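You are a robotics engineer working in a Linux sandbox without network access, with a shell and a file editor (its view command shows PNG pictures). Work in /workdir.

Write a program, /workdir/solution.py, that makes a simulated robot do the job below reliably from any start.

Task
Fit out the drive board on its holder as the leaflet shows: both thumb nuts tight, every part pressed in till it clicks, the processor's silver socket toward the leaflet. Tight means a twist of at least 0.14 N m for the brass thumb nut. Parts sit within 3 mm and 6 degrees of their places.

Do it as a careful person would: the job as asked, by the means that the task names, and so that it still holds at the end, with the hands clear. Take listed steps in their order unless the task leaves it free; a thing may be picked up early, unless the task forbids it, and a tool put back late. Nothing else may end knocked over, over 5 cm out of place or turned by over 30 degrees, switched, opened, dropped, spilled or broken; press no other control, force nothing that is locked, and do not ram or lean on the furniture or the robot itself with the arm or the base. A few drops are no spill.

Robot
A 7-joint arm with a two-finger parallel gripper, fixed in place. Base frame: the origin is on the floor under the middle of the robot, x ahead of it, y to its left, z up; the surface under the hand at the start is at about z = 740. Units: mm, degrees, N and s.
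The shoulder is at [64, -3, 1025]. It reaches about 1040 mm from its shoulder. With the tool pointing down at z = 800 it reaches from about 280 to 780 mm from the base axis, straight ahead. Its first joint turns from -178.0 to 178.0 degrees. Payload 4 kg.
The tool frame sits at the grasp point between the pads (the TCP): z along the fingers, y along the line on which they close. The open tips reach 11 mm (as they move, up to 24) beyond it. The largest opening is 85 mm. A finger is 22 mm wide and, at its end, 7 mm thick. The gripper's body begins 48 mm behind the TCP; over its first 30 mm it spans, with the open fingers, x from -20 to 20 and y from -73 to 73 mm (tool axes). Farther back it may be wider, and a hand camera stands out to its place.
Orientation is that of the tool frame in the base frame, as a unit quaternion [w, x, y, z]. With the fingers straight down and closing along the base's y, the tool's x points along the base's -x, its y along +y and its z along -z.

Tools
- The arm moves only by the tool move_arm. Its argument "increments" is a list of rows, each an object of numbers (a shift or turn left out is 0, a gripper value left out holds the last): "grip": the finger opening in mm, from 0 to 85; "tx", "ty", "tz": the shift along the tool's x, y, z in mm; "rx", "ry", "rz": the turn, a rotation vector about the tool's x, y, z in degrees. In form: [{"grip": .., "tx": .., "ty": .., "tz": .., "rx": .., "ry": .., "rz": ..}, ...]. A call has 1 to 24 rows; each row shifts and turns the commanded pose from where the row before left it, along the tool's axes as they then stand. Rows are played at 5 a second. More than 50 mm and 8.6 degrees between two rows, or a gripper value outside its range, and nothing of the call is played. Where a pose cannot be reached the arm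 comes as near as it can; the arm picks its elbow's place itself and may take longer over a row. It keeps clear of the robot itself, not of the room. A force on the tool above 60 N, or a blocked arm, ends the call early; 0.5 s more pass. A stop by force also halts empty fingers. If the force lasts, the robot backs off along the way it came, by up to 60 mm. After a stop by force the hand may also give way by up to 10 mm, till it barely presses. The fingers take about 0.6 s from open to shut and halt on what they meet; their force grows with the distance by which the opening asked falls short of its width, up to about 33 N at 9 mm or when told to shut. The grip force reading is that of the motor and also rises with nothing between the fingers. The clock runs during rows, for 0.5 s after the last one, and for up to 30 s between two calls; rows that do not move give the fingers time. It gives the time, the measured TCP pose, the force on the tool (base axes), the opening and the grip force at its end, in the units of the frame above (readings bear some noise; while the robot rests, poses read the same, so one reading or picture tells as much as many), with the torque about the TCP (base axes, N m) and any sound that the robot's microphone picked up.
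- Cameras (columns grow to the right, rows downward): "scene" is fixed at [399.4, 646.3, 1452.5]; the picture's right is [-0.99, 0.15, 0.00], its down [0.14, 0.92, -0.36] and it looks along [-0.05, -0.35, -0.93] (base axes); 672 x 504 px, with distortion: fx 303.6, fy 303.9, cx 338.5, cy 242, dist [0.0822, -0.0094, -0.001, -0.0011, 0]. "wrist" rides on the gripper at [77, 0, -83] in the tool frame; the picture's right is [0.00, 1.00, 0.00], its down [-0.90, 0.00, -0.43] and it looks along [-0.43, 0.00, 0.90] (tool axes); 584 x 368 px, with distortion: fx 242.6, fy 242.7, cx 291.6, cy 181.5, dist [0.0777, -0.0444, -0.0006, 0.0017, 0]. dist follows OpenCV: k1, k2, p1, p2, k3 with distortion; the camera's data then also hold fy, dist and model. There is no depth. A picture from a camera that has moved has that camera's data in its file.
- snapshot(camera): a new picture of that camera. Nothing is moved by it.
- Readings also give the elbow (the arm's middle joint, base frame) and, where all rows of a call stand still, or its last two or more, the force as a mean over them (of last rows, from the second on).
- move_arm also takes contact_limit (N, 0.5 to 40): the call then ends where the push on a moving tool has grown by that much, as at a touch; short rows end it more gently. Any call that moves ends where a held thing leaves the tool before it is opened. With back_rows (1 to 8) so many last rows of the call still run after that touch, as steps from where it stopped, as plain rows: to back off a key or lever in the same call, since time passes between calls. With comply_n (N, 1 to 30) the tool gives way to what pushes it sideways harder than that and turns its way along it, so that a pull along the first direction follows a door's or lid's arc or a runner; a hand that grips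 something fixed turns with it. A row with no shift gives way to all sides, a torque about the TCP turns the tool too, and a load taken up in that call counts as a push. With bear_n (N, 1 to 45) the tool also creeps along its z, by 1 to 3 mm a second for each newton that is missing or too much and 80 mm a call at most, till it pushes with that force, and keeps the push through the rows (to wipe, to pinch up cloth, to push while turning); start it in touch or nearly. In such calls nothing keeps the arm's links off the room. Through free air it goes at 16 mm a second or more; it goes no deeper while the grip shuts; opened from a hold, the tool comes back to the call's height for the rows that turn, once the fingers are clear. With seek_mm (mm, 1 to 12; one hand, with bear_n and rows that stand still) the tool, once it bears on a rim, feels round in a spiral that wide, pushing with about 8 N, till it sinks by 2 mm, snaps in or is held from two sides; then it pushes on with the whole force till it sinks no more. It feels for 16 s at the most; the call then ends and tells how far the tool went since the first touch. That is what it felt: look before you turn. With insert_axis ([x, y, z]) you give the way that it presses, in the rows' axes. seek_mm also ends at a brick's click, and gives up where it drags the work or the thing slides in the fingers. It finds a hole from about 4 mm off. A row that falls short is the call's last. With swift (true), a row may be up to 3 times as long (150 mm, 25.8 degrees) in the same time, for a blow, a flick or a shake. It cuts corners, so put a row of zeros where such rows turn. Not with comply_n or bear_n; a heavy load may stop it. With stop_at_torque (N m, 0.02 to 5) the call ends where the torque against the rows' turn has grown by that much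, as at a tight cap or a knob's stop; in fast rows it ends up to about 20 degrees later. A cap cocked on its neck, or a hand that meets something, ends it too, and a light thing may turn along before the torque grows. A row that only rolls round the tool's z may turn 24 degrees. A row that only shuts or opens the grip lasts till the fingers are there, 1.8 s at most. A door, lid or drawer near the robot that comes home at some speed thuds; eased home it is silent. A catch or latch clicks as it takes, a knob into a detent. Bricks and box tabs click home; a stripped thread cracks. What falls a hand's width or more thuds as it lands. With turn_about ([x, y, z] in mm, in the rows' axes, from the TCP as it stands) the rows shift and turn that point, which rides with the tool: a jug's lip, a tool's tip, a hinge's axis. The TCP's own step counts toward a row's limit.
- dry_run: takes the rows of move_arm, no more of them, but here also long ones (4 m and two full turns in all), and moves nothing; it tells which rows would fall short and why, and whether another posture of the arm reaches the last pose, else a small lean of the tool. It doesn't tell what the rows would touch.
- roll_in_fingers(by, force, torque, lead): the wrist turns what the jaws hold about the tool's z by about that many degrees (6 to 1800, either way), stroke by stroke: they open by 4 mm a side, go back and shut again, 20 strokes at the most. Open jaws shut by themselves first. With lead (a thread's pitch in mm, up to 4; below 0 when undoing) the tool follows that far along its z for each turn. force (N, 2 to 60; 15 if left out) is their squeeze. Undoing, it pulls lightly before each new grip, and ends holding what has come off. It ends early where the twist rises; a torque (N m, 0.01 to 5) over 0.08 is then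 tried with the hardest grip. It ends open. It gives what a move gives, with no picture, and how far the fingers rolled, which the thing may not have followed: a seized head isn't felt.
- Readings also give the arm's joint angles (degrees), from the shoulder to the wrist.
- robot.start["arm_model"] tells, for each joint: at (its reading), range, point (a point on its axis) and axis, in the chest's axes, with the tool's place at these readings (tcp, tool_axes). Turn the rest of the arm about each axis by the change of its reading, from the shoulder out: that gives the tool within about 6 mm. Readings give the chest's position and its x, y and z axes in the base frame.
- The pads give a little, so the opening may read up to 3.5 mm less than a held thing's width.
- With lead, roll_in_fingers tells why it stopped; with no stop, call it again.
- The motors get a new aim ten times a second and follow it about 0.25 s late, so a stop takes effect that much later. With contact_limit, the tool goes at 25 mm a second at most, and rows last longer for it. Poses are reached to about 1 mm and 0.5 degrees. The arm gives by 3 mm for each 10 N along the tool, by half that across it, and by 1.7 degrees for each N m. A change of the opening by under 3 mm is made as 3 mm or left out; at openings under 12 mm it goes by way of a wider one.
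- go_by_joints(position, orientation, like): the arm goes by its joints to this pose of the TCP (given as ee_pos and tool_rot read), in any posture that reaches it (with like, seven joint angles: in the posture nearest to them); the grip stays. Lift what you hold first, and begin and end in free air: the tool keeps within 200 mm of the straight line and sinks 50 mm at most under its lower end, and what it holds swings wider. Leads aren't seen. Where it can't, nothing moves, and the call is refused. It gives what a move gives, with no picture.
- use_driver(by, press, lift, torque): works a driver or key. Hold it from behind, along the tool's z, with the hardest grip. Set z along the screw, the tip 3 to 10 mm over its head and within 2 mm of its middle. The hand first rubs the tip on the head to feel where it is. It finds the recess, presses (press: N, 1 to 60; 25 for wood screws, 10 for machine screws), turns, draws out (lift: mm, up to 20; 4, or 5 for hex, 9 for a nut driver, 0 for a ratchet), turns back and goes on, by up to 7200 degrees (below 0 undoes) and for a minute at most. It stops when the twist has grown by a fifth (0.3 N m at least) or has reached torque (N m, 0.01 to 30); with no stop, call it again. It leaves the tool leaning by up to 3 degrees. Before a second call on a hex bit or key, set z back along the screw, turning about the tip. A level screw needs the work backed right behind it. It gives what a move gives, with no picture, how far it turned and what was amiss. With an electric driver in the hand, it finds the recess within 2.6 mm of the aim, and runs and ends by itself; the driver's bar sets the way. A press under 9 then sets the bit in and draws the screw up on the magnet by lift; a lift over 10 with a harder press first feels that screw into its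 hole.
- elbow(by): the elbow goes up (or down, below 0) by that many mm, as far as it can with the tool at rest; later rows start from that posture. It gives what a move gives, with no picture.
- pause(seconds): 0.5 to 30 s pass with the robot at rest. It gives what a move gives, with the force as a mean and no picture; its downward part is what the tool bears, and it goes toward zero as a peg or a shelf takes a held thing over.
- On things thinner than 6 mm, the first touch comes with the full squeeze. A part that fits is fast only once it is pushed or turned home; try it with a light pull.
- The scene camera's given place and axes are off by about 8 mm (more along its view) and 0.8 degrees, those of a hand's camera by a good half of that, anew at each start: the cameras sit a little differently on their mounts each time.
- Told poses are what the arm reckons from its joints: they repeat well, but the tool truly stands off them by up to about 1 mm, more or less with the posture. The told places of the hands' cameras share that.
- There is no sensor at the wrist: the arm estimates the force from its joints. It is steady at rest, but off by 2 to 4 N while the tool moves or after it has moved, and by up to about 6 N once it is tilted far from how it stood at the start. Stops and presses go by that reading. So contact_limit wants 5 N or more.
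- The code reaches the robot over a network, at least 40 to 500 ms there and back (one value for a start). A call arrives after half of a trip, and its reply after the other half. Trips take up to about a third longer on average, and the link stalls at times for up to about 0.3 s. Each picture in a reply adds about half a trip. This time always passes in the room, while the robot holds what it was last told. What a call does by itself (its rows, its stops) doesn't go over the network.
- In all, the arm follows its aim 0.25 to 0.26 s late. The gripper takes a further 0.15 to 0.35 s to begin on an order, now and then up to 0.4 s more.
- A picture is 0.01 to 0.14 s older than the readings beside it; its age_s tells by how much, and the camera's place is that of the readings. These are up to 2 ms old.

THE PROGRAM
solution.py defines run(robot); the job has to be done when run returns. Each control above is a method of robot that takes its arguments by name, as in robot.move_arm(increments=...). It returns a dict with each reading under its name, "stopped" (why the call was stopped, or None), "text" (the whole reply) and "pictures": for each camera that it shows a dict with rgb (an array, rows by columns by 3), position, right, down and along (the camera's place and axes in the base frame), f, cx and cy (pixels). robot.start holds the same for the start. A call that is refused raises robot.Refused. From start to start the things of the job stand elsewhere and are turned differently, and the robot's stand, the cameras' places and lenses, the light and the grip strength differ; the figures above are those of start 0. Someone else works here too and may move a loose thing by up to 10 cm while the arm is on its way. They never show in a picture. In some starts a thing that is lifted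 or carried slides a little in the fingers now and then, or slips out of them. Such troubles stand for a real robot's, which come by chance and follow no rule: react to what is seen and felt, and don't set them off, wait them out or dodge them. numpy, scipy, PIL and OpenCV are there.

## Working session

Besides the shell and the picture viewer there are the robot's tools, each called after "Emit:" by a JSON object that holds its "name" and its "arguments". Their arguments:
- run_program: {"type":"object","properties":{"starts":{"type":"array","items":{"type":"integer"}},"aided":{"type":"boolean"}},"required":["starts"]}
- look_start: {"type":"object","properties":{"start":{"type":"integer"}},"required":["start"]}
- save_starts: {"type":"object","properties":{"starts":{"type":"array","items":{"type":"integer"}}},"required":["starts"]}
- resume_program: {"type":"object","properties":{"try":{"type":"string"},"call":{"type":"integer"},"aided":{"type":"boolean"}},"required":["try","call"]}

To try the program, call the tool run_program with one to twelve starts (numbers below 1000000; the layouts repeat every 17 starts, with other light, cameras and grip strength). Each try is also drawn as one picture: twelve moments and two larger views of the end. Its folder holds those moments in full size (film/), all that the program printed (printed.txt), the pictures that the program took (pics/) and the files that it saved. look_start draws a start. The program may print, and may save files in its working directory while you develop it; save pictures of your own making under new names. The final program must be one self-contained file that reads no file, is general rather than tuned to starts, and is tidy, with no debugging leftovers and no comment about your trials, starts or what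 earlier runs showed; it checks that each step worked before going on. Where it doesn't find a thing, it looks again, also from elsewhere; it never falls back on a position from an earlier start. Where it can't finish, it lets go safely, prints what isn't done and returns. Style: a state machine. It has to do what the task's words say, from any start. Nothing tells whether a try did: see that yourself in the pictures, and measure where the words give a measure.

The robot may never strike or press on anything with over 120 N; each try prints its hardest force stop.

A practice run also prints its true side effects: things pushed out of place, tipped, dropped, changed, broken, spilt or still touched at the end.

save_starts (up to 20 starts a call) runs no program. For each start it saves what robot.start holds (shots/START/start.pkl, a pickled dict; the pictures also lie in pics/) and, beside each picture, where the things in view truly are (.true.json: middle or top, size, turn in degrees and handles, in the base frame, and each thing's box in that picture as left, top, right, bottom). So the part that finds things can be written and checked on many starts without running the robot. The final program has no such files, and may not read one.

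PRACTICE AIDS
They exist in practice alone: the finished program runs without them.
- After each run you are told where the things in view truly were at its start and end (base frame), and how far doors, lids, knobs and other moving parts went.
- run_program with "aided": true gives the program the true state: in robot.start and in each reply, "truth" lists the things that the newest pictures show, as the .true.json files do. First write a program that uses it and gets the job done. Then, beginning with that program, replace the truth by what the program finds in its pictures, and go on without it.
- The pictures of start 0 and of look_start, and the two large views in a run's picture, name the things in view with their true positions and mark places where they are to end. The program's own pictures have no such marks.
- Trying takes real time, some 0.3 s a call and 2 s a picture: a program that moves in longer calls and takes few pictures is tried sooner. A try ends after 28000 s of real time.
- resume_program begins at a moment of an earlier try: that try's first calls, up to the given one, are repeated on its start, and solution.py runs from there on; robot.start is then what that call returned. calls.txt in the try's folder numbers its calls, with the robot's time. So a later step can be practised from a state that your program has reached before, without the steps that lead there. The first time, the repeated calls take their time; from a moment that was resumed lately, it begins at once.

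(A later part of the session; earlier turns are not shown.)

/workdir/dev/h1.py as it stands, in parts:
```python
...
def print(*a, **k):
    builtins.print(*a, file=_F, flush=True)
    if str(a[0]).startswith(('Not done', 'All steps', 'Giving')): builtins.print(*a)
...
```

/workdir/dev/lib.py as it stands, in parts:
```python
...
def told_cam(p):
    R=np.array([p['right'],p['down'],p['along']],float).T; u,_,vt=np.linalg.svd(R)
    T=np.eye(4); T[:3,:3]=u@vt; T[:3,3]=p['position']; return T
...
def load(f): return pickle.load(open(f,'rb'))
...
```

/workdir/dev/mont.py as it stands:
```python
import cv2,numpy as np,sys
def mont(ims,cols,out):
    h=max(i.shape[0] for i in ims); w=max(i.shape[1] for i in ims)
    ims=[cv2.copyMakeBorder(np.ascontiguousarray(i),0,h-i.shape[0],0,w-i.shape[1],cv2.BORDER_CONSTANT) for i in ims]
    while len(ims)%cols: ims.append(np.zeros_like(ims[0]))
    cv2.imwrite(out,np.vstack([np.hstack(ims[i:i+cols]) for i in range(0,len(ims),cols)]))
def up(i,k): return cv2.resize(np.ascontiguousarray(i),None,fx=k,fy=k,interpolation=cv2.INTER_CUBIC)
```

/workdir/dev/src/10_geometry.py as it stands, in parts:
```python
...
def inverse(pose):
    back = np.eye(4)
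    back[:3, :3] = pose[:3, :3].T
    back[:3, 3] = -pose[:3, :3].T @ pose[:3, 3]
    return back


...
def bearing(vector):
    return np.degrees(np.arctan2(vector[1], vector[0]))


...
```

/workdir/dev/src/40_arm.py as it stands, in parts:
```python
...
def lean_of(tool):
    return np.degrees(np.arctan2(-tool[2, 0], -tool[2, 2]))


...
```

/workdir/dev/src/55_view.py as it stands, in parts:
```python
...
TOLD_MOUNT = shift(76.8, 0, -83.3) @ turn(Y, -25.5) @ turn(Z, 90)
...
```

View /workdir/dev/a.png

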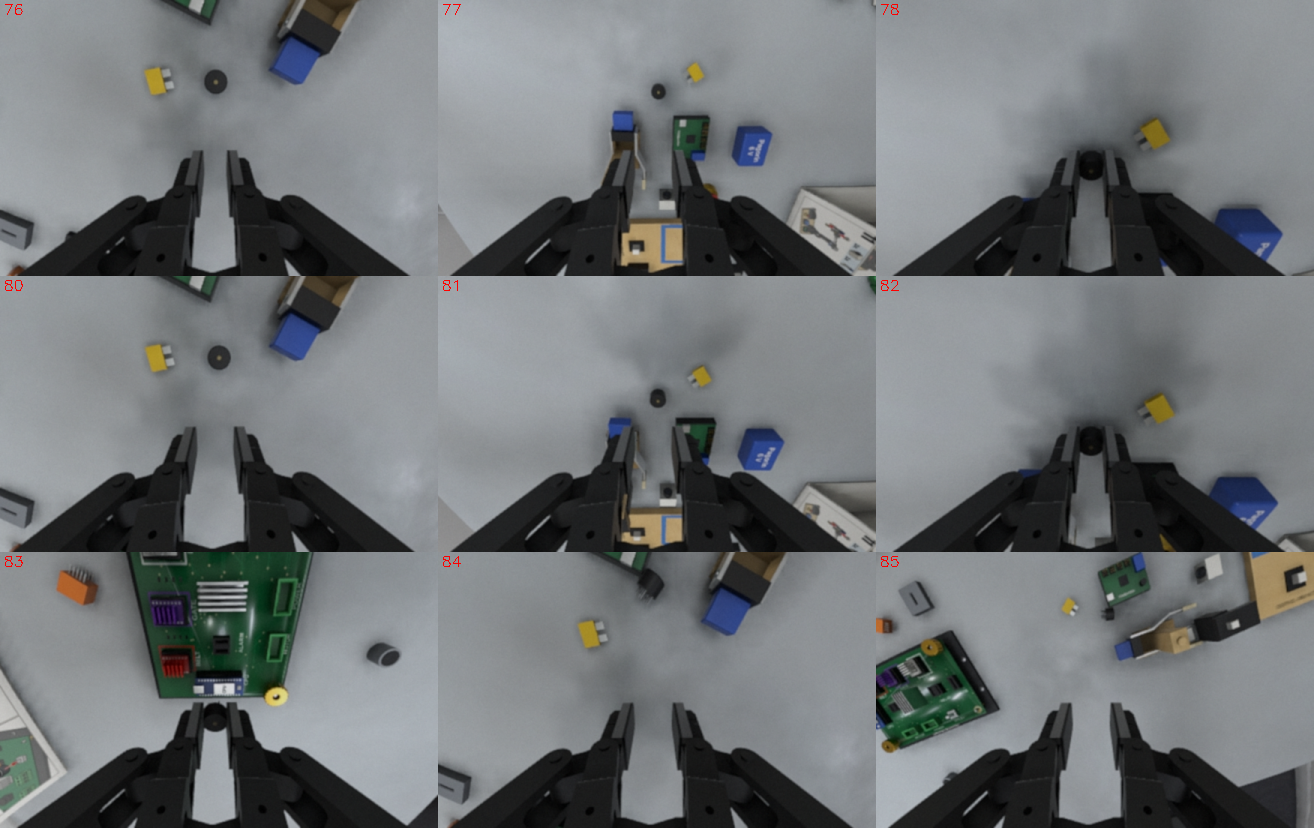

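```bash
cd /workdir/dev; cat > y3.py <<'E'
from lib import *
L=load('../runs/037_start7/log.pkl'); last=None
for i,l in enumerate(L[:78]):
    T=[(t['centre'],t['size'],t['tilt']) for t in l['truth'] if 'small gripper' in t['name'] or 'gripper stand' in t['name']]
    cam=told_cam(l['pic']); h=cam@inverse(TOLD_MOUNT)
    if T and (sorted(T)!=last or 38<i<48): print(i,l['name'],l['step'],round(l['t']),T,h[:3,3].round(),'head %.0f lean %.0f'%(bearing(h[:3,0]),lean_of(h)))
    if T: last=sorted(T)
E
OMP_NUM_THREADS=1 python3 y3.py | cut -c1-260; cat src/60_ground.py
```

```text
2 look_over_table 0 23 [([515.0, -255.0, 801.0], [22.0, 57.0, 119.0], 0), ([515.0, -255.0, 786.0], [60.0, 40.0, 93.0], 0)] [ 545. -105.  985.] head -12 lean -9
9 measure_holder 0 53 [([515.0, -255.0, 801.0], [22.0, 57.0, 119.0], 0)] [575.  95. 909.] head -124 lean 0
25 lay_board 0 137 [([515.0, -255.0, 801.0], [22.0, 57.0, 119.0], 0), ([515.0, -255.0, 786.0], [60.0, 40.0, 93.0], 0)] [515.  86. 865.] head 10 lean -9
26 examine 1 140 [([515.0, -255.0, 801.0], [22.0, 57.0, 119.0], 0)] [593. -84. 800.] head -9 lean -9
34 examine 3 608 [([515.0, -255.0, 801.0], [22.0, 57.0, 119.0], 0), ([515.0, -255.0, 786.0], [60.0, 40.0, 93.0], 0)] [421. -36. 802.] head -6 lean -9
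37 align 3 636 [([515.0, -255.0, 801.0], [22.0, 57.0, 119.0], 0)] [532. 162. 836.] head 0 lean 0
38 examine 4 705 [([515.0, -255.0, 801.0], [22.0, 57.0, 119.0], 0), ([515.0, -255.0, 786.0], [60.0, 40.0, 93.0], 0)] [477. -42. 801.] head -6 lean -9
39 plan 4 713 [([515.0, -255.0, 801.0], [22.0, 57.0, 119.0], 0), ([515.0, -255.0, 786.0], [60.0, 40.0, 93.0], 0)] [466. -46. 895.] head -7 lean -9
40 pick 4 716 [([515.0, -255.0, 801.0], [22.0, 57.0, 119.0], 0), ([515.0, -255.0, 786.0], [60.0, 40.0, 93.0], 0)] [488. -41. 815.] head -11 lean 0
41 grasped 4 722 [([515.0, -255.0, 786.0], [60.0, 40.0, 93.0], 0), ([515.0, -255.0, 801.0], [22.0, 57.0, 119.0], 0)] [524. -50. 765.] head -11 lean 0
42 examine 4 734 [([515.0, -255.0, 801.0], [22.0, 57.0, 119.0], 0), ([515.0, -255.0, 786.0], [60.0, 40.0, 93.0], 0)] [465. -50. 801.] head -7 lean -9
43 plan 4 741 [([515.0, -255.0, 801.0], [22.0, 57.0, 119.0], 0), ([515.0, -255.0, 786.0], [60.0, 40.0, 93.0], 0)] [465. -49. 892.] head -7 lean -9
44 pick 4 745 [([515.0, -255.0, 801.0], [22.0, 57.0, 119.0], 0), ([515.0, -255.0, 786.0], [60.0, 40.0, 93.0], 0)] [ 517. -138.  862.] head -93 lean 44
45 grasped 4 751 [([517.0, -271.0, 759.0], [22.0, 57.0, 119.0], 85), ([516.0, -274.0, 786.0], [60.0, 40.0, 93.0], 0)] [517. -78. 766.] head -94 lean 44
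46 examine 4 769 [([517.0, -271.0, 759.0], [22.0, 57.0, 119.0], 85), ([516.0, -274.0, 786.0], [60.0, 40.0, 93.0], 0)] [465. -51. 802.] head -7 lean -9
47 pick 4 775 [([517.0, -271.0, 759.0], [22.0, 57.0, 119.0], 85), ([516.0, -274.0, 786.0], [60.0, 40.0, 93.0], 0)] [489. -37. 819.] head -22 lean -0
48 grasped 4 784 [([517.0, -271.0, 759.0], [22.0, 57.0, 119.0], 85)] [524. -55. 776.] head -24 lean -0
50 examine 5 838 [([517.0, -271.0, 759.0], [22.0, 57.0, 119.0], 85), ([516.0, -274.0, 786.0], [60.0, 40.0, 93.0], 0)] [365. 125. 801.] head -30 lean -9
# ---------------------------------------------------------------------------
# The table, on a millimetre grid
# ---------------------------------------------------------------------------

TABLE, PART_HEIGHT = 740.0, 23
# The leaflet's stand slopes up from this far behind the holder's middle.
LEAFLET_DISTANCE = 228


class Ground:
    """A mosaic of the table, where it is not bare, and how high things stand on it."""

    CORNER, SIZE, LEVEL = np.array([100.0, -500.0]), (1000, 1400), TABLE + 7

    def __init__(self):
        self.colours = np.ones(self.SIZE + (3,), np.float32)
        self.clutter = np.ones(self.SIZE, bool)
        self.sharpness = np.zeros(self.SIZE, np.float32)

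    def cells(self, points):
        return np.clip(np.round(points[..., :2] - self.CORNER), 0, np.subtract(self.SIZE, 1)).astype(int)

    def spot(self, row, column):
        return np.array([*(self.CORNER + (row, column)), TABLE])

    def footprint(self, shape, pose):
        """The cells under each solid of a body, as outlines for OpenCV, with the solid's top."""
        for corners in np.split(carry(pose, shape.corners), shape.first[1:]):
            yield cv2.convexHull(self.cells(corners)[:, ::-1].astype(np.int32)), corners[:, 2].max()

    def wipe(self, shape, pose, margin):
        """Takes a known body out of the clutter."""
        mask = np.zeros(self.SIZE, np.uint8)
        for outline, _ in self.footprint(shape, pose):
            cv2.fillConvexPoly(mask, outline, 1)
        self.clutter &= ~grown(mask > 0, margin)

    def add(self, view, bodies=()):
        """Enters a picture, apart from what the known bodies cover in it."""
        usable = ~grown(view.silhouette(bodies), 2)
        usable[FREE_ROWS:] = False
        rows, columns = [np.arange(2, size, 5) + corner for size, corner in zip(self.SIZE, self.CORNER)]
        grid = np.dstack(np.broadcast_arrays(rows[:, None], columns, self.LEVEL))
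        distance = np.linalg.norm(grid - view.camera[:3, 3], axis=2)
        coarse = np.dstack([view.pixels(grid), (view.camera[2, 3] - self.LEVEL) / distance, distance])
        fine = cv2.resize(coarse.astype(np.float32), self.SIZE[::-1], interpolation=cv2.INTER_LINEAR)
        pixels, steepness, sharpness = np.ascontiguousarray(fine[..., :2]), fine[..., 2], fine[..., 2] ** 3 / fine[..., 3]
        seen, busy = [cv2.remap(mask.astype(np.float32), pixels, None, cv2.INTER_LINEAR) > share
                      for mask, share in ((usable, 0.9), (view.busy, 0.5))]
        seen &= steepness > 0.62
        overhead = steepness > 0.87
        self.clutter[seen] = (busy & (self.clutter | overhead))[seen]
        better = seen & (overhead | (sharpness > self.sharpness))
        self.colours[better] = cv2.remap(view.ratio, pixels, None, cv2.INTER_LINEAR)[better]
        self.sharpness[better] = sharpness[better]

    def bulky(self):
        """The clutter that is too large to be loose parts."""
        solid = cv2.morphologyEx(self.clutter.astype(np.uint8), cv2.MORPH_CLOSE, np.ones((3, 3)))
        solid = cv2.morphologyEx(solid, cv2.MORPH_OPEN, np.ones((5, 5)))
        _, labels, stats, _ = cv2.connectedComponentsWithStats(solid)
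        return (stats[:, 4] > 1700)[labels] & (solid > 0)

    def candidates(self, colour, holder, centre, reach):
        """Spots before the leaflet where something small lies; those with that material's colour near the centre first."""
        weight = (0.1 + likeness(self.colours, colour)) * (self.clutter & (self.sharpness > 0))
        score = cv2.GaussianBlur(weight, (0, 0), 6) - 1.5 * cv2.blur(weight, (61, 61))
        along, behind = self.coordinates(holder)
        zone = (np.hypot(along, behind) < 520) & ((behind < LEAFLET_DISTANCE) | (along < -260))
        peaks = np.argwhere((score > 0.02) & (score >= cv2.dilate(score, np.ones((29, 29)))) & zone)
        bulky = grown(self.bulky(), 12)

        def promise(cell):
            return score[cell] * (0.1 if bulky[cell] else 1) / (1 + (apart(self.spot(*cell), centre) / reach) ** 6)

        return [self.spot(*cell) for cell in sorted(map(tuple, peaks), key=promise, reverse=True)]

    def middle(self, spot, colour, radius):
        """The middle of the thing that lies at or near a spot, or None where the table is bare."""
        low = np.maximum(self.cells(spot) - 40, 0)
        near = np.s_[low[0]:low[0] + 81, low[1]:low[1] + 81]
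        clutter = cv2.morphologyEx(self.clutter[near].astype(np.uint8), cv2.MORPH_CLOSE, np.ones((3, 3)))
        _, labels, stats, _ = cv2.connectedComponentsWithStats(cv2.morphologyEx(clutter, cv2.MORPH_OPEN, np.ones((3, 3))))
        cells, centre = np.argwhere((labels > 0) & (stats[:, 4] > 50)[labels]), self.cells(spot) - low
        distances = np.linalg.norm(cells - centre, axis=1)
        if not (distances < 20).any():
            return None
        centre = cells[distances.argmin()]
        cells = np.argwhere(labels == labels[tuple(centre)])
        weights = 1 + 0.5 * likeness(self.colours[near], colour)[tuple(cells.T)]
        for _ in range(10):
            centre = np.average(cells, 0, weights * (np.linalg.norm(cells - centre, axis=1) < radius) + 1e-9)
        return self.spot(*(low + centre))

    def hints(self, spot, colour):
        """Whether some of a material's colour shows at a spot."""
        row, column = np.maximum(self.cells(spot) - 10, 0)
        return likeness(self.colours[row:row + 21, column:column + 21], colour).mean() > 0.04

    def heights(self, bodies, holder, slack=0):
        """How high things may stand over each cell. With slack, unknown things are taken to be that much slimmer."""
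        solid = cv2.morphologyEx(self.clutter.astype(np.uint8), cv2.MORPH_OPEN, np.ones((3, 3)))
        heights = TABLE + np.where(self.bulky(), 100, PART_HEIGHT * solid).astype(np.float32)
        heights = cv2.erode(heights, np.ones((2 * slack + 1,) * 2))
        tops = [entry for shape, pose in bodies for entry in self.footprint(shape, pose)]
        known = np.zeros_like(heights)
        for outline, top in sorted(tops, key=lambda entry: entry[1]):
            cv2.fillConvexPoly(known, outline, top)
        if holder is not None:
            along, behind = self.coordinates(holder)
            slope = np.clip(2.1 * (behind - LEAFLET_DISTANCE) + 15, 0, 290)
            known = np.maximum(known, TABLE + slope * ((behind > LEAFLET_DISTANCE) & (along > -260)))
        return np.maximum(heights, known).astype(np.float32)

    def coordinates(self, frame):
        """Each cell's x and y in a level frame."""
        rows, columns = np.ogrid[:self.SIZE[0], :self.SIZE[1]]
        x, y = np.float32(rows + self.CORNER[0] - frame[0, 3]), np.float32(columns + self.CORNER[1] - frame[1, 3])
        return [x * np.float32(frame[0, axis]) + y * np.float32(frame[1, axis]) for axis in (0, 1)]

    def plates(self, mask, size):
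        """Poses of the rectangles of about that size in a mask of the grid, the best match first."""
        def rounded(mask, operation, width):
            return cv2.morphologyEx(mask, operation, cv2.getStructuringElement(cv2.MORPH_ELLIPSE, (width, width)))
        mask = rounded(rounded(mask[::2, ::2].astype(np.uint8), cv2.MORPH_CLOSE, 3), cv2.MORPH_OPEN, 3)
        solid = np.zeros_like(mask)
        cv2.drawContours(solid, cv2.findContours(mask, cv2.RETR_EXTERNAL, cv2.CHAIN_APPROX_SIMPLE)[0], -1, 1, -1)
        found = []
        for contour in cv2.findContours(rounded(solid, cv2.MORPH_OPEN, 29), cv2.RETR_EXTERNAL, cv2.CHAIN_APPROX_NONE)[0]:
            corners = 2 * cv2.boxPoints(cv2.minAreaRect(contour))[:, ::-1]
            long, short = sorted([corners[1] - corners[0], corners[2] - corners[1]], key=norm, reverse=True)
            mismatch = np.abs(np.array([norm(long), norm(short)]) / size - 1).max()
            if mismatch < 0.2:
                found.append((mismatch, shift(self.spot(*corners.mean(0))) @ turn(Z, bearing(long))))
        return [pose for _, pose in sorted(found, key=lambda entry: entry[0])]

    def holders(self):
        return self.plates((self.colours.mean(2) < 0.6) & (colourfulness(self.colours) < 0.15), HOLDER_SIZE)

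    def boards(self):
        return self.plates(greenness(self.colours) > 0.05, BOARD_SIZE)


def likeness(image, material):
    """From 0 to 1, how well each pixel goes with a material's hue. Glare and shade change little of that."""
    light = image.mean(2)
    if material in ("black", "white"):
        return np.clip((0.75 - light) / 0.2, 0, 1) * np.clip((0.35 - colourfulness(image)) / 0.2, 0, 1)
    hue = np.float32(MATERIALS[material][0])
    tint, wanted = image - light[..., None], hue - hue.mean()
    strength = np.linalg.norm(tint, axis=2) + 1e-6
    agreement = tint @ wanted / (strength * norm(wanted))
    return np.exp((agreement - 1) / 0.03) * np.clip(strength / (0.5 * norm(wanted)), 0, 1) ** 2


def greenness(image):
    return image[..., 1] - (image[..., 0] + image[..., 2]) / 2
```

```bash
cd /workdir/dev; ls; wc -l src/*.py; cat build.sh; cat h1.py; cat o_goon.py o_nonuts.py; cat lg.sh
```

```text
a.png
b.png
boardposes.pkl
build.sh
cal0.pkl
cal_0.pkl
cal_1.pkl
cal_10.pkl
cal_11.pkl
cal_12.pkl
cal_13.pkl
cal_14.pkl
cal_15.pkl
cal_16.pkl
cal_2.pkl
cal_3.pkl
cal_4.pkl
cal_5.pkl
cal_6.pkl
cal_7.pkl
cal_8.pkl
cal_9.pkl
crops.py
e1.py
e2.py
e3.py
explib.py
g1.py
geo.py
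h1.py
lg.sh
lib.py
m0.png
m1.png
m2.png
mont.py
o1.txt
o2.txt
o_exp.py
o_goon.py
o_nonuts.py
q1.py
q10.py
q11.py
q2.py
q3.py
q4.py
q5.py
q6.py
q7.py
q8.pkl
q8.py
q9.py
r0.pkl
r1.pkl
r9.pkl
src
src_old
src_old2
sum3.py
targets.pkl
v1.py
v10.py
v2.py
v3.py
v4.py
v5.py
v6.py
v7.py
v8.py
v9.py
w1.py
w2.py
w3.py
w4.py
w5.py
w6.py
x0.py
x1.py
x2.py
x3.py
x4.py
x5.py
y1.py
y2.py
y3.py
  100 src/10_geometry.py
  163 src/20_render.py
  181 src/30_fit.py
  192 src/40_arm.py
   40 src/50_parts.py
   44 src/52_board.py
   85 src/53_kinds.py
   76 src/55_view.py
  159 src/60_ground.py
   91 src/65_locate.py
   92 src/66_recognise.py
  203 src/70_room.py
  464 src/80_job.py
 1890 total
#!/bin/bash
cd /workdir/dev; cat src/*.py "$@" > ../solution.py; python3 -m py_compile ../solution.py


# ---- development hooks ----
import pickle, sys, time
np.set_printoptions(suppress=True, precision=2, linewidth=170)
import builtins, traceback
_F = open('dbg.txt', 'w')
def print(*a, **k):
    builtins.print(*a, file=_F, flush=True)
    if str(a[0]).startswith(('Not done', 'All steps', 'Giving')): builtins.print(*a)
LOG = []; DEV = dict(t=0, truth=None, calls=0)
def _wrap(cls, name, after=None, before=None):
    old = getattr(cls, name)
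    def new(self, *a, **k):
        if before: before(self, *a, **k)
        r = old(self, *a, **k)
        if after: after(self, r, *a, **k)
        return r
    new.__name__ = name
    setattr(cls, name, new)
def _take(arm, r, reply):
    DEV['t'] = reply['t']; DEV['reply'] = reply
    if reply.get('heard'): print('   heard', reply['heard'], reply['t'])
_wrap(Arm, 'take', _take)
_KEY = {'board': 'drive board', 'thumb nut': 'nut', 'fuse': 'yellow fuse', 'red driver': 'red motor', 'purple driver': 'purple motor', 'white driver': 'white motor', 'terminal block': 'terminal', 'relay': 'orange relay'}
def _true(job, pose):
    k = job.step.kind; c = carry(pose, k.shape.middle)
    T = [t for t in DEV['truth'] or [] if _KEY.get(k.name, k.name) in t['name']]
    if not T: return ''
    t = min(T, key=lambda t: norm(t['centre'] - c))
    return f"err {c - t['centre']} yaw {t['yaw']} tilt {t['tilt']}"
def _look(job):
    r = job.robot.snapshot(camera='wrist'); p = r['pictures']['wrist']; DEV['truth'] = r.get('truth')
    view = View(p, job.optics); job.arm.seen_at(view.hand)
    f = sys._getframe(1); names = []
    while f and len(names) < 4: names.append(f.f_code.co_name); f = f.f_back
    name = [n for n in names if n not in ('look_at', 'new', 'note')][0]
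    cv2.imwrite('v%03d.png' % len(LOG), p['rgb'][:, :, ::-1])
    LOG.append(dict(name=name, step=len(job.done), pic={k: v for k, v in p.items() if k != 'rgb'}, hold=job.hold, part=job.part, board=job.board, holder=job.holder, opening=job.arm.opening,
                    truth=DEV['truth'], mount=job.optics.mount, t=DEV['t'], goal=job.move.goal if job.move else None, taken=job.move.part if job.move else None))
    pickle.dump(LOG, open('log.pkl', 'wb'))
    return view
Job.look = _look
def _state(name):
    _wrap(Job, name, before=lambda job: print(f"[{DEV['t']:.0f} v{len(LOG)}] {name} {job.step.name if job.todo else ''}", flush=True))
for _n in 'survey measure_holder recover finish'.split(): _state(_n)
_wrap(Job, 'measure_holder', lambda job, r: print('   holder', job.holder[:3, 3] if job.holder is not None else None, job.optics.mount[:3, 3] - TOLD_MOUNT[:3, 3]))
_rec = recognise
def recognise(view, bodies, spot, kind, rivals):
    t0 = time.process_time(); m = _rec(view, bodies, spot, kind, rivals)
    print(f"   v{len(LOG)-1} want {kind.name} at {spot[:2]}:", (m.kind.name, round(m.flaw, 2), 'up', m.pose[2, :3]) if m else None, len(rivals), '%.1fs' % (time.process_time() - t0))
    return m
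def _plan(job, r):
    m = job.move; a, b = m.part @ m.grasp.tool, m.goal @ m.grasp.tool
    print(f"[{DEV['t']:.0f}] plan {job.step.name}: {'FIT' if m.to_seat else 'put'} c{m.cost:.0f} w{m.grasp.width} lean {lean_of(a):.0f}>{lean_of(b):.0f} from {m.part[:2,3]} to {m.goal[:2,3]}", flush=True)
_wrap(Job, 'plan', _plan)
_jd = judge
def judge(*a):
    r = _jd(*a); DEV['flaw'] = r[0].flaw if r else None; return r
_lb = locate_board
def locate_board(*a, **k):
    r = _lb(*a, **k); DEV['share'] = r[1]; DEV['bd'] = difference(a[1], r[0]); return r
_wrap(Job, 'still_there', lambda job, r, view, part: print(f"   v{len(LOG)-1} refit", None if r is None else (difference(part, r), _true(job, r)), 'flaw', round(DEV.get('flaw') or 0, 2)))
_wrap(Job, 'feel_table', lambda job, r, *a: print('   table', round(r, 2)))
_wrap(Job, 'pick', lambda job, r: job.hold is not None and print('   gripped', job.arm.opening, difference(inverse(job.move.grasp.tool), job.hold)))
_wrap(Job, 'align', lambda job, r: print(f"   v{len(LOG)-1} align share {DEV['share']:.2f}", DEV['bd'], job.arm.opening, _true(job, job.arm.pose @ job.hold) if job.hold is not None else ''))
def _bear(job, r, tool, height, force, wiggle=0):
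    arm = job.arm; p = job.seat[:3, 3] + height * Z
    ref = carry(arm.pose @ inverse(tool), job.seat[:3, 3]) - job.seat[:3, 3]
    print(f"   {sys._getframe(2).f_code.co_name} {force} {wiggle} at {ref.round(1)} F {arm.force} w {arm.opening}")
_wrap(Job, 'bear', _bear)
def _grasped(job, r):
    if job.hold is not None and r.__name__ in ('align', 'set_down'): grasped(job)
def grasped(job): job.look()
_wrap(Job, 'pick', _grasped)
_wrap(Arm, 'roll', lambda arm, r, *a: print('   roll', r, arm.pose[:3, 3] - DEV['job'].seat[:3, 3], DEV['reply']['stopped'], DEV['reply']['joint angles'][2::4], DEV['reply']['torque']))
_wrap(Job, 'run', before=lambda job: DEV.update(job=job), after=lambda job, r: print('end t', DEV['t'], 'cpu', round(time.process_time())))
_run = run
def run(robot):
    try: _run(robot)
    except Exception:
        print(traceback.format_exc()[-1500:]); builtins.print('CRASH')

def _run_on(self):
    DEV['job'] = self
    state = self.begin
    while state:
        try:
            state = state()
        except (Interrupted, self.robot.Refused) as trouble:
            print(f"Interrupted: {trouble}")
            self.mishaps += 1
            state = self.recover if self.mishaps < 4 else self.next_step
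            if state == self.next_step and self.hold is not None: self.let_go()
        except GiveUp as reason:
            print(f"Giving up: {reason}")
            state = self.next_step if self.holder is not None else self.finish
    print('end t', DEV['t'], 'cpu', round(time.process_time()))
Job.run = _run_on

STEPS = STEPS[:1] + STEPS[3:]
#!/bin/bash
# compact log: lg.sh run from-pattern to-pattern
sed -E 's/np\.float64\(([^)]*)\)/\1/g; s/array\(//g; s/ +/ /g; s/\[ /[/g; s/ \]/]/g; s/0\. /0 /g; s/0\.\]/0]/g' /workdir/runs/$1*/dbg.txt | sed -n "/${2:-.}/,/${3:-XXXX}/p" | cut -c1-${W:-150}
```

```bash
cd /workdir/dev; cat src/10_geometry.py src/40_arm.py
```

```text
import contextlib
import functools
import itertools
from collections import namedtuple

import cv2
import numpy as np
from scipy.spatial.transform import Rotation

# ---------------------------------------------------------------------------
# Geometry. Poses are 4 x 4 matrices; lengths are in mm and angles in degrees.
# ---------------------------------------------------------------------------

X, Y, Z = np.eye(3)


def shift(*xyz):
    pose = np.eye(4)
    pose[:3, 3] = np.hstack(xyz)
    return pose


def turn(axis, degrees=1.0):
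    pose = np.eye(4)
    pose[:3, :3] = cv2.Rodrigues(np.radians(degrees) * np.asarray(axis, float))[0]
    return pose


def inverse(pose):
    back = np.eye(4)
    back[:3, :3] = pose[:3, :3].T
    back[:3, 3] = -pose[:3, :3].T @ pose[:3, 3]
    return back


def carry(pose, points):
    return np.asarray(points, float) @ pose[:3, :3].T + pose[:3, 3]


def placed(pose, position):
    """The orientation of pose at another position."""
    moved = pose.copy()
    moved[:3, 3] = position
    return moved


def raised(pose, height):
    return shift(0, 0, height) @ pose


def rotation_vector(pose):
    return Rotation.from_matrix(pose[:3, :3]).as_rotvec(degrees=True)


def nudge(six):
    """The pose for a shift and a rotation vector."""
    return shift(six[:3]) @ turn(six[3:])


def difference(a, b):
    """Shift and rotation vector that lead from pose a to pose b, in a's axes."""
    step = inverse(a) @ b
    return np.r_[step[:3, 3], rotation_vector(step)]


def wrap(degrees):
    return (degrees + 180.0) % 360.0 - 180.0


def bearing(vector):
    return np.degrees(np.arctan2(vector[1], vector[0]))


def apart(a, b):
    """The level distance between two points."""
    return norm(a[:2] - b[:2])


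def angle_between(a, b):
    return np.degrees(np.arccos(np.clip(a @ b, -1, 1)))


def lattice(x, y, z, step):
    """Points that fill the box between these limits."""
    axes = [np.linspace(low, high, int(np.ceil((high - low) / step)) + 1) for low, high in (x, y, z)]
    return np.stack(np.meshgrid(*axes), -1).reshape(-1, 3)


def toward(degrees):
    return turn(Z, degrees)[:3, 0]


def norm(vector):
    return float(np.linalg.norm(vector))


def unit(vector):
    return np.asarray(vector, float) / norm(vector)


# ---------------------------------------------------------------------------
# The arm
# ---------------------------------------------------------------------------

class Kinematics:
    """The arm with its elbow up and its third joint at zero."""

    def __init__(self, start):
        model = start["arm_model"]
        points = np.array(model["point"], float)
        self.shoulder = np.array([*points[0, :2], points[1, 2]]) + start["chest position"]
        self.upper, self.fore = norm(points[3] - points[1]), norm(points[5] - points[3])
        self.hand = norm(model["tcp"] - points[5])
        self.reach = self.upper + self.fore - 6

    def wrist(self, pose):
        return pose[:3, 3] - self.hand * pose[:3, 2] - self.shoulder

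    def joints(self, pose):
        """Swing, lean, third joint, elbow, twist, bend and roll for a tool pose."""
        wrist = self.wrist(pose)
        span = min(norm(wrist), self.reach)
        elbow = np.arccos(max(-1, (span ** 2 - self.upper ** 2 - self.fore ** 2) / (2 * self.upper * self.fore)))
        lean = np.arctan2(np.hypot(*wrist[:2]), wrist[2]) - np.arctan2(self.fore * np.sin(elbow),
                                                                       self.upper + self.fore * np.cos(elbow))
        swing, lean, elbow = bearing(wrist), np.degrees(lean), np.degrees(elbow)
        rest = (turn(Z, swing) @ turn(Y, lean + elbow)).T @ pose @ turn(Z, 180)
        twist, bend = -bearing(rest[:2, 2]), angle_between(rest[:3, 2], Z)
        return np.array([swing, lean, 0.0, elbow, twist, bend, -bearing([-rest[2, 0], rest[2, 1]])])

    def leeway(self, pose):
        """How far a pose stays from the nearest limit of comfortable reach, in degrees or mm; below 0 beyond it."""
        span = norm(self.wrist(pose))
        twist, bend, roll = self.joints(pose)[4:]
        return min(span - 255, self.reach - span, bend - 12, 112 - bend, 135 - abs(twist), 160 - abs(roll))

    def drawn_in(self, pose, distance=0.0):
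        """The pose moved toward the robot by a distance, and farther if it is out of reach."""
        wrist = self.wrist(pose)
        excess = norm(wrist[:2]) - np.sqrt(self.reach ** 2 - wrist[2] ** 2)
        return shift(-max(distance, excess) * unit(wrist[:2]), 0) @ pose

    def pose(self, joints):
        swing, lean, _, elbow, twist, bend, roll = joints
        return (shift(self.shoulder) @ turn(Z, swing) @ turn(Y, lean) @ shift(0, 0, self.upper) @ turn(Y, elbow)
                @ shift(0, 0, self.fore) @ turn(Z, -twist) @ turn(Y, bend) @ turn(Z, 180 - roll) @ shift(0, 0, self.hand))

    def sweep(self, start, end):
        """Tool poses along the even change of the joints from one pose to another."""
        start, end = self.joints(start), self.joints(end)
        return [self.pose(joints) for joints in np.linspace(start, end, int(np.abs(end - start).max() / 6) + 2)]


def downward(position, heading, lean=0.0):
    """Fingers down with the camera toward heading; a positive lean tips the fingertips away from the camera's side."""
    return shift(position) @ turn(Z, heading) @ turn(X, 180) @ turn(Y, -lean)


def lean_of(tool):
    return np.degrees(np.arctan2(-tool[2, 0], -tool[2, 2]))


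def tip_reach(opening):
    """How far the fingertips reach beyond the TCP."""
    return np.sqrt(57.5 ** 2 - (opening / 2 - 5.5) ** 2) - 34


PAD = 11.0
# A finger's sections: from and to how far behind the tip, thickness and half width.
FINGER = ((0, 8, 7, PAD), (8, 20, 12, PAD), (20, 37, 17, PAD), (37, 60, 32, 20))


@functools.cache
def hand_points(width, opening):
    """Points of the hand, in the tool's frame, with fingers that are about to close from an opening to a width."""
    tip = tip_reach(width)
    finger = np.vstack([lattice((-half, half), (opening / 2, opening / 2 + thick), (tip - far, tip - near), half / 2)
                        for near, far, thick, half in FINGER])
    wrist = [45 * toward(angle) - Z * back for angle in range(0, 360, 20) for back in range(70, 380, 18)]
    return np.vstack([finger, finger * (1, -1, 1), lattice((-20, 20), (-73, 73), (-78, -48), 14), wrist,
                      lattice((45, 88), (-26, 26), (-110, -78), 14)])


JOINT_STIFFNESS = 750e3
# A level wiggle of unit size, as shifts and turns.
SWAYS = [np.sin(2 * np.pi * row / np.array([9, 6.5, 1, 1, 1, 4.6])) * (1, 0.8, 0, 0, 0, 0.5) for row in range(1, 19)]


class Interrupted(Exception):
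    """A move ended early, or a check on it failed."""


class Arm:
    """The robot's controls, with the commanded pose (aim), the last readings and a count of the clicks heard."""

    def __init__(self, robot):
        self.robot = robot
        self.kinematics = Kinematics(robot.start)
        self.offset, self.samples, self.clicks = np.zeros(3), 0, 0
        self.take(robot.start)
        self.aim = self.pose

    def take(self, reply):
        w, *xyz = reply["tool_rot"]
        self.pose = shift(reply["ee_pos"] + self.offset)
        self.pose[:3, :3] = Rotation.from_quat([*xyz, w]).as_matrix()
        self.opening, self.force, self.elbow = reply["gripper_width"], np.array(reply["force"]), np.array(reply["elbow"])
        self.clicks += any(sound in str(reply.get("heard")) for sound in ("snap", "click"))
        return reply

    def seen_at(self, pose):
        """Takes the camera's steadier word for the present pose, and keeps the readings in step with it."""
        self.samples = min(self.samples + 1, 8)
        change = (pose[:3, 3] - self.pose[:3, 3]) / self.samples
        self.offset, self.aim, self.pose = self.offset + change, shift(change) @ self.aim, pose

    def check(self, reply):
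        if self.take(reply)["stopped"] or "out of reach" in reply.get("text", ""):
            self.aim = self.pose
            raise Interrupted(reply["stopped"] or "a pose is out of reach")

    def play(self, rows, **options):
        for first in range(0, len(rows), 24):
            self.check(self.robot.move_arm(increments=rows[first:first + 24], **options))

    def follow(self, poses, step=45.0, opening=None, **options):
        """Moves through the poses along straight lines. A pose that is given twice is a short halt."""
        rows = []
        for pose in poses:
            gap = difference(self.aim, pose)
            count = int(max(norm(gap[:3]) / step, norm(gap[3:]) / 8.0)) + 1
            start = self.aim
            for share in np.arange(1, count + 1) / count:
                here = start @ nudge(gap * share)
                rows.append(dict(zip(("tx", "ty", "tz", "rx", "ry", "rz"), difference(self.aim, here).round(4).tolist())))
                self.aim = here
        if opening is not None:
            rows[0]["grip"] = float(opening)
        self.play(rows, **options)

    def move(self, pose, **options):
        self.follow([pose], **options)

    def rise(self, height, **options):
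        self.move(raised(self.aim, height), **options)

    def grip(self, opening):
        self.play([{"grip": float(opening)}])

    def settle(self, pose, tolerance=0.3, twist=0.4, tries=4, **options):
        """Moves to a pose and works the joints' sticking out of the error."""
        self.move(pose, **options)
        for _ in range(tries):
            error = difference(self.pose, pose)
            if norm((pose[:3, 3] - self.pose[:3, 3]) * (1, 1, 0.4)) < tolerance and norm(error[3:]) < twist:
                break
            self.move(self.aim @ nudge(0.7 * error))

    def lower(self, pose, force):
        """Moves to a pose, or as far as the first touch of that force."""
        with contextlib.suppress(Interrupted):
            self.move(pose, contact_limit=force)

    def bear(self, pose, force, wiggle=0.0, pivot=None):
        """Pushes straight down with about that force on what holds the tool in this pose, with a wiggle about a pivot.

        The shoulder and the elbow give upward and outward under the push, so the aim lies downward and inward."""
        levers = [pose[:3, 3] - joint for joint in (self.kinematics.shoulder, self.elbow)]
        give = sum(np.r_[-lever[2] * lever[:2], lever[:2] @ lever[:2]] for lever in levers) / JOINT_STIFFNESS
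        aim = shift(-force * give) @ pose
        self.follow([aim] + [moved_about(aim, pivot, wiggle * sway) for sway in SWAYS if wiggle] + [aim], step=3.5)

    def by_joints(self, pose):
        *xyz, w = Rotation.from_matrix(pose[:3, :3]).as_quat().tolist()
        self.check(self.robot.go_by_joints(position=(pose[:3, 3] - self.offset).tolist(), orientation=[w, *xyz],
                                           like=self.kinematics.joints(pose).tolist()))
        self.aim = pose

    def spin_to(self, pose):
        """Turns about the tool's z to the heading of a pose, the way round that the last joint allows."""
        angle = self.kinematics.joints(self.aim)[6] - self.kinematics.joints(pose)[6]
        self.follow([self.aim @ turn(Z, angle * share) for share in (1 / 3, 2 / 3, 1)])

    def roll(self, degrees, torque, pitch):
        """Turns what stands between the fingers; returns how far, and whether that torque was reached."""
        reply = self.take(self.robot.roll_in_fingers(by=degrees, force=15, torque=torque, lead=pitch))
        self.aim = self.pose
        if self.opening < 10:
            raise Interrupted(reply["stopped"])
        return reply["fingers rolled"], "rose to the torque" in str(reply["stopped"])
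```

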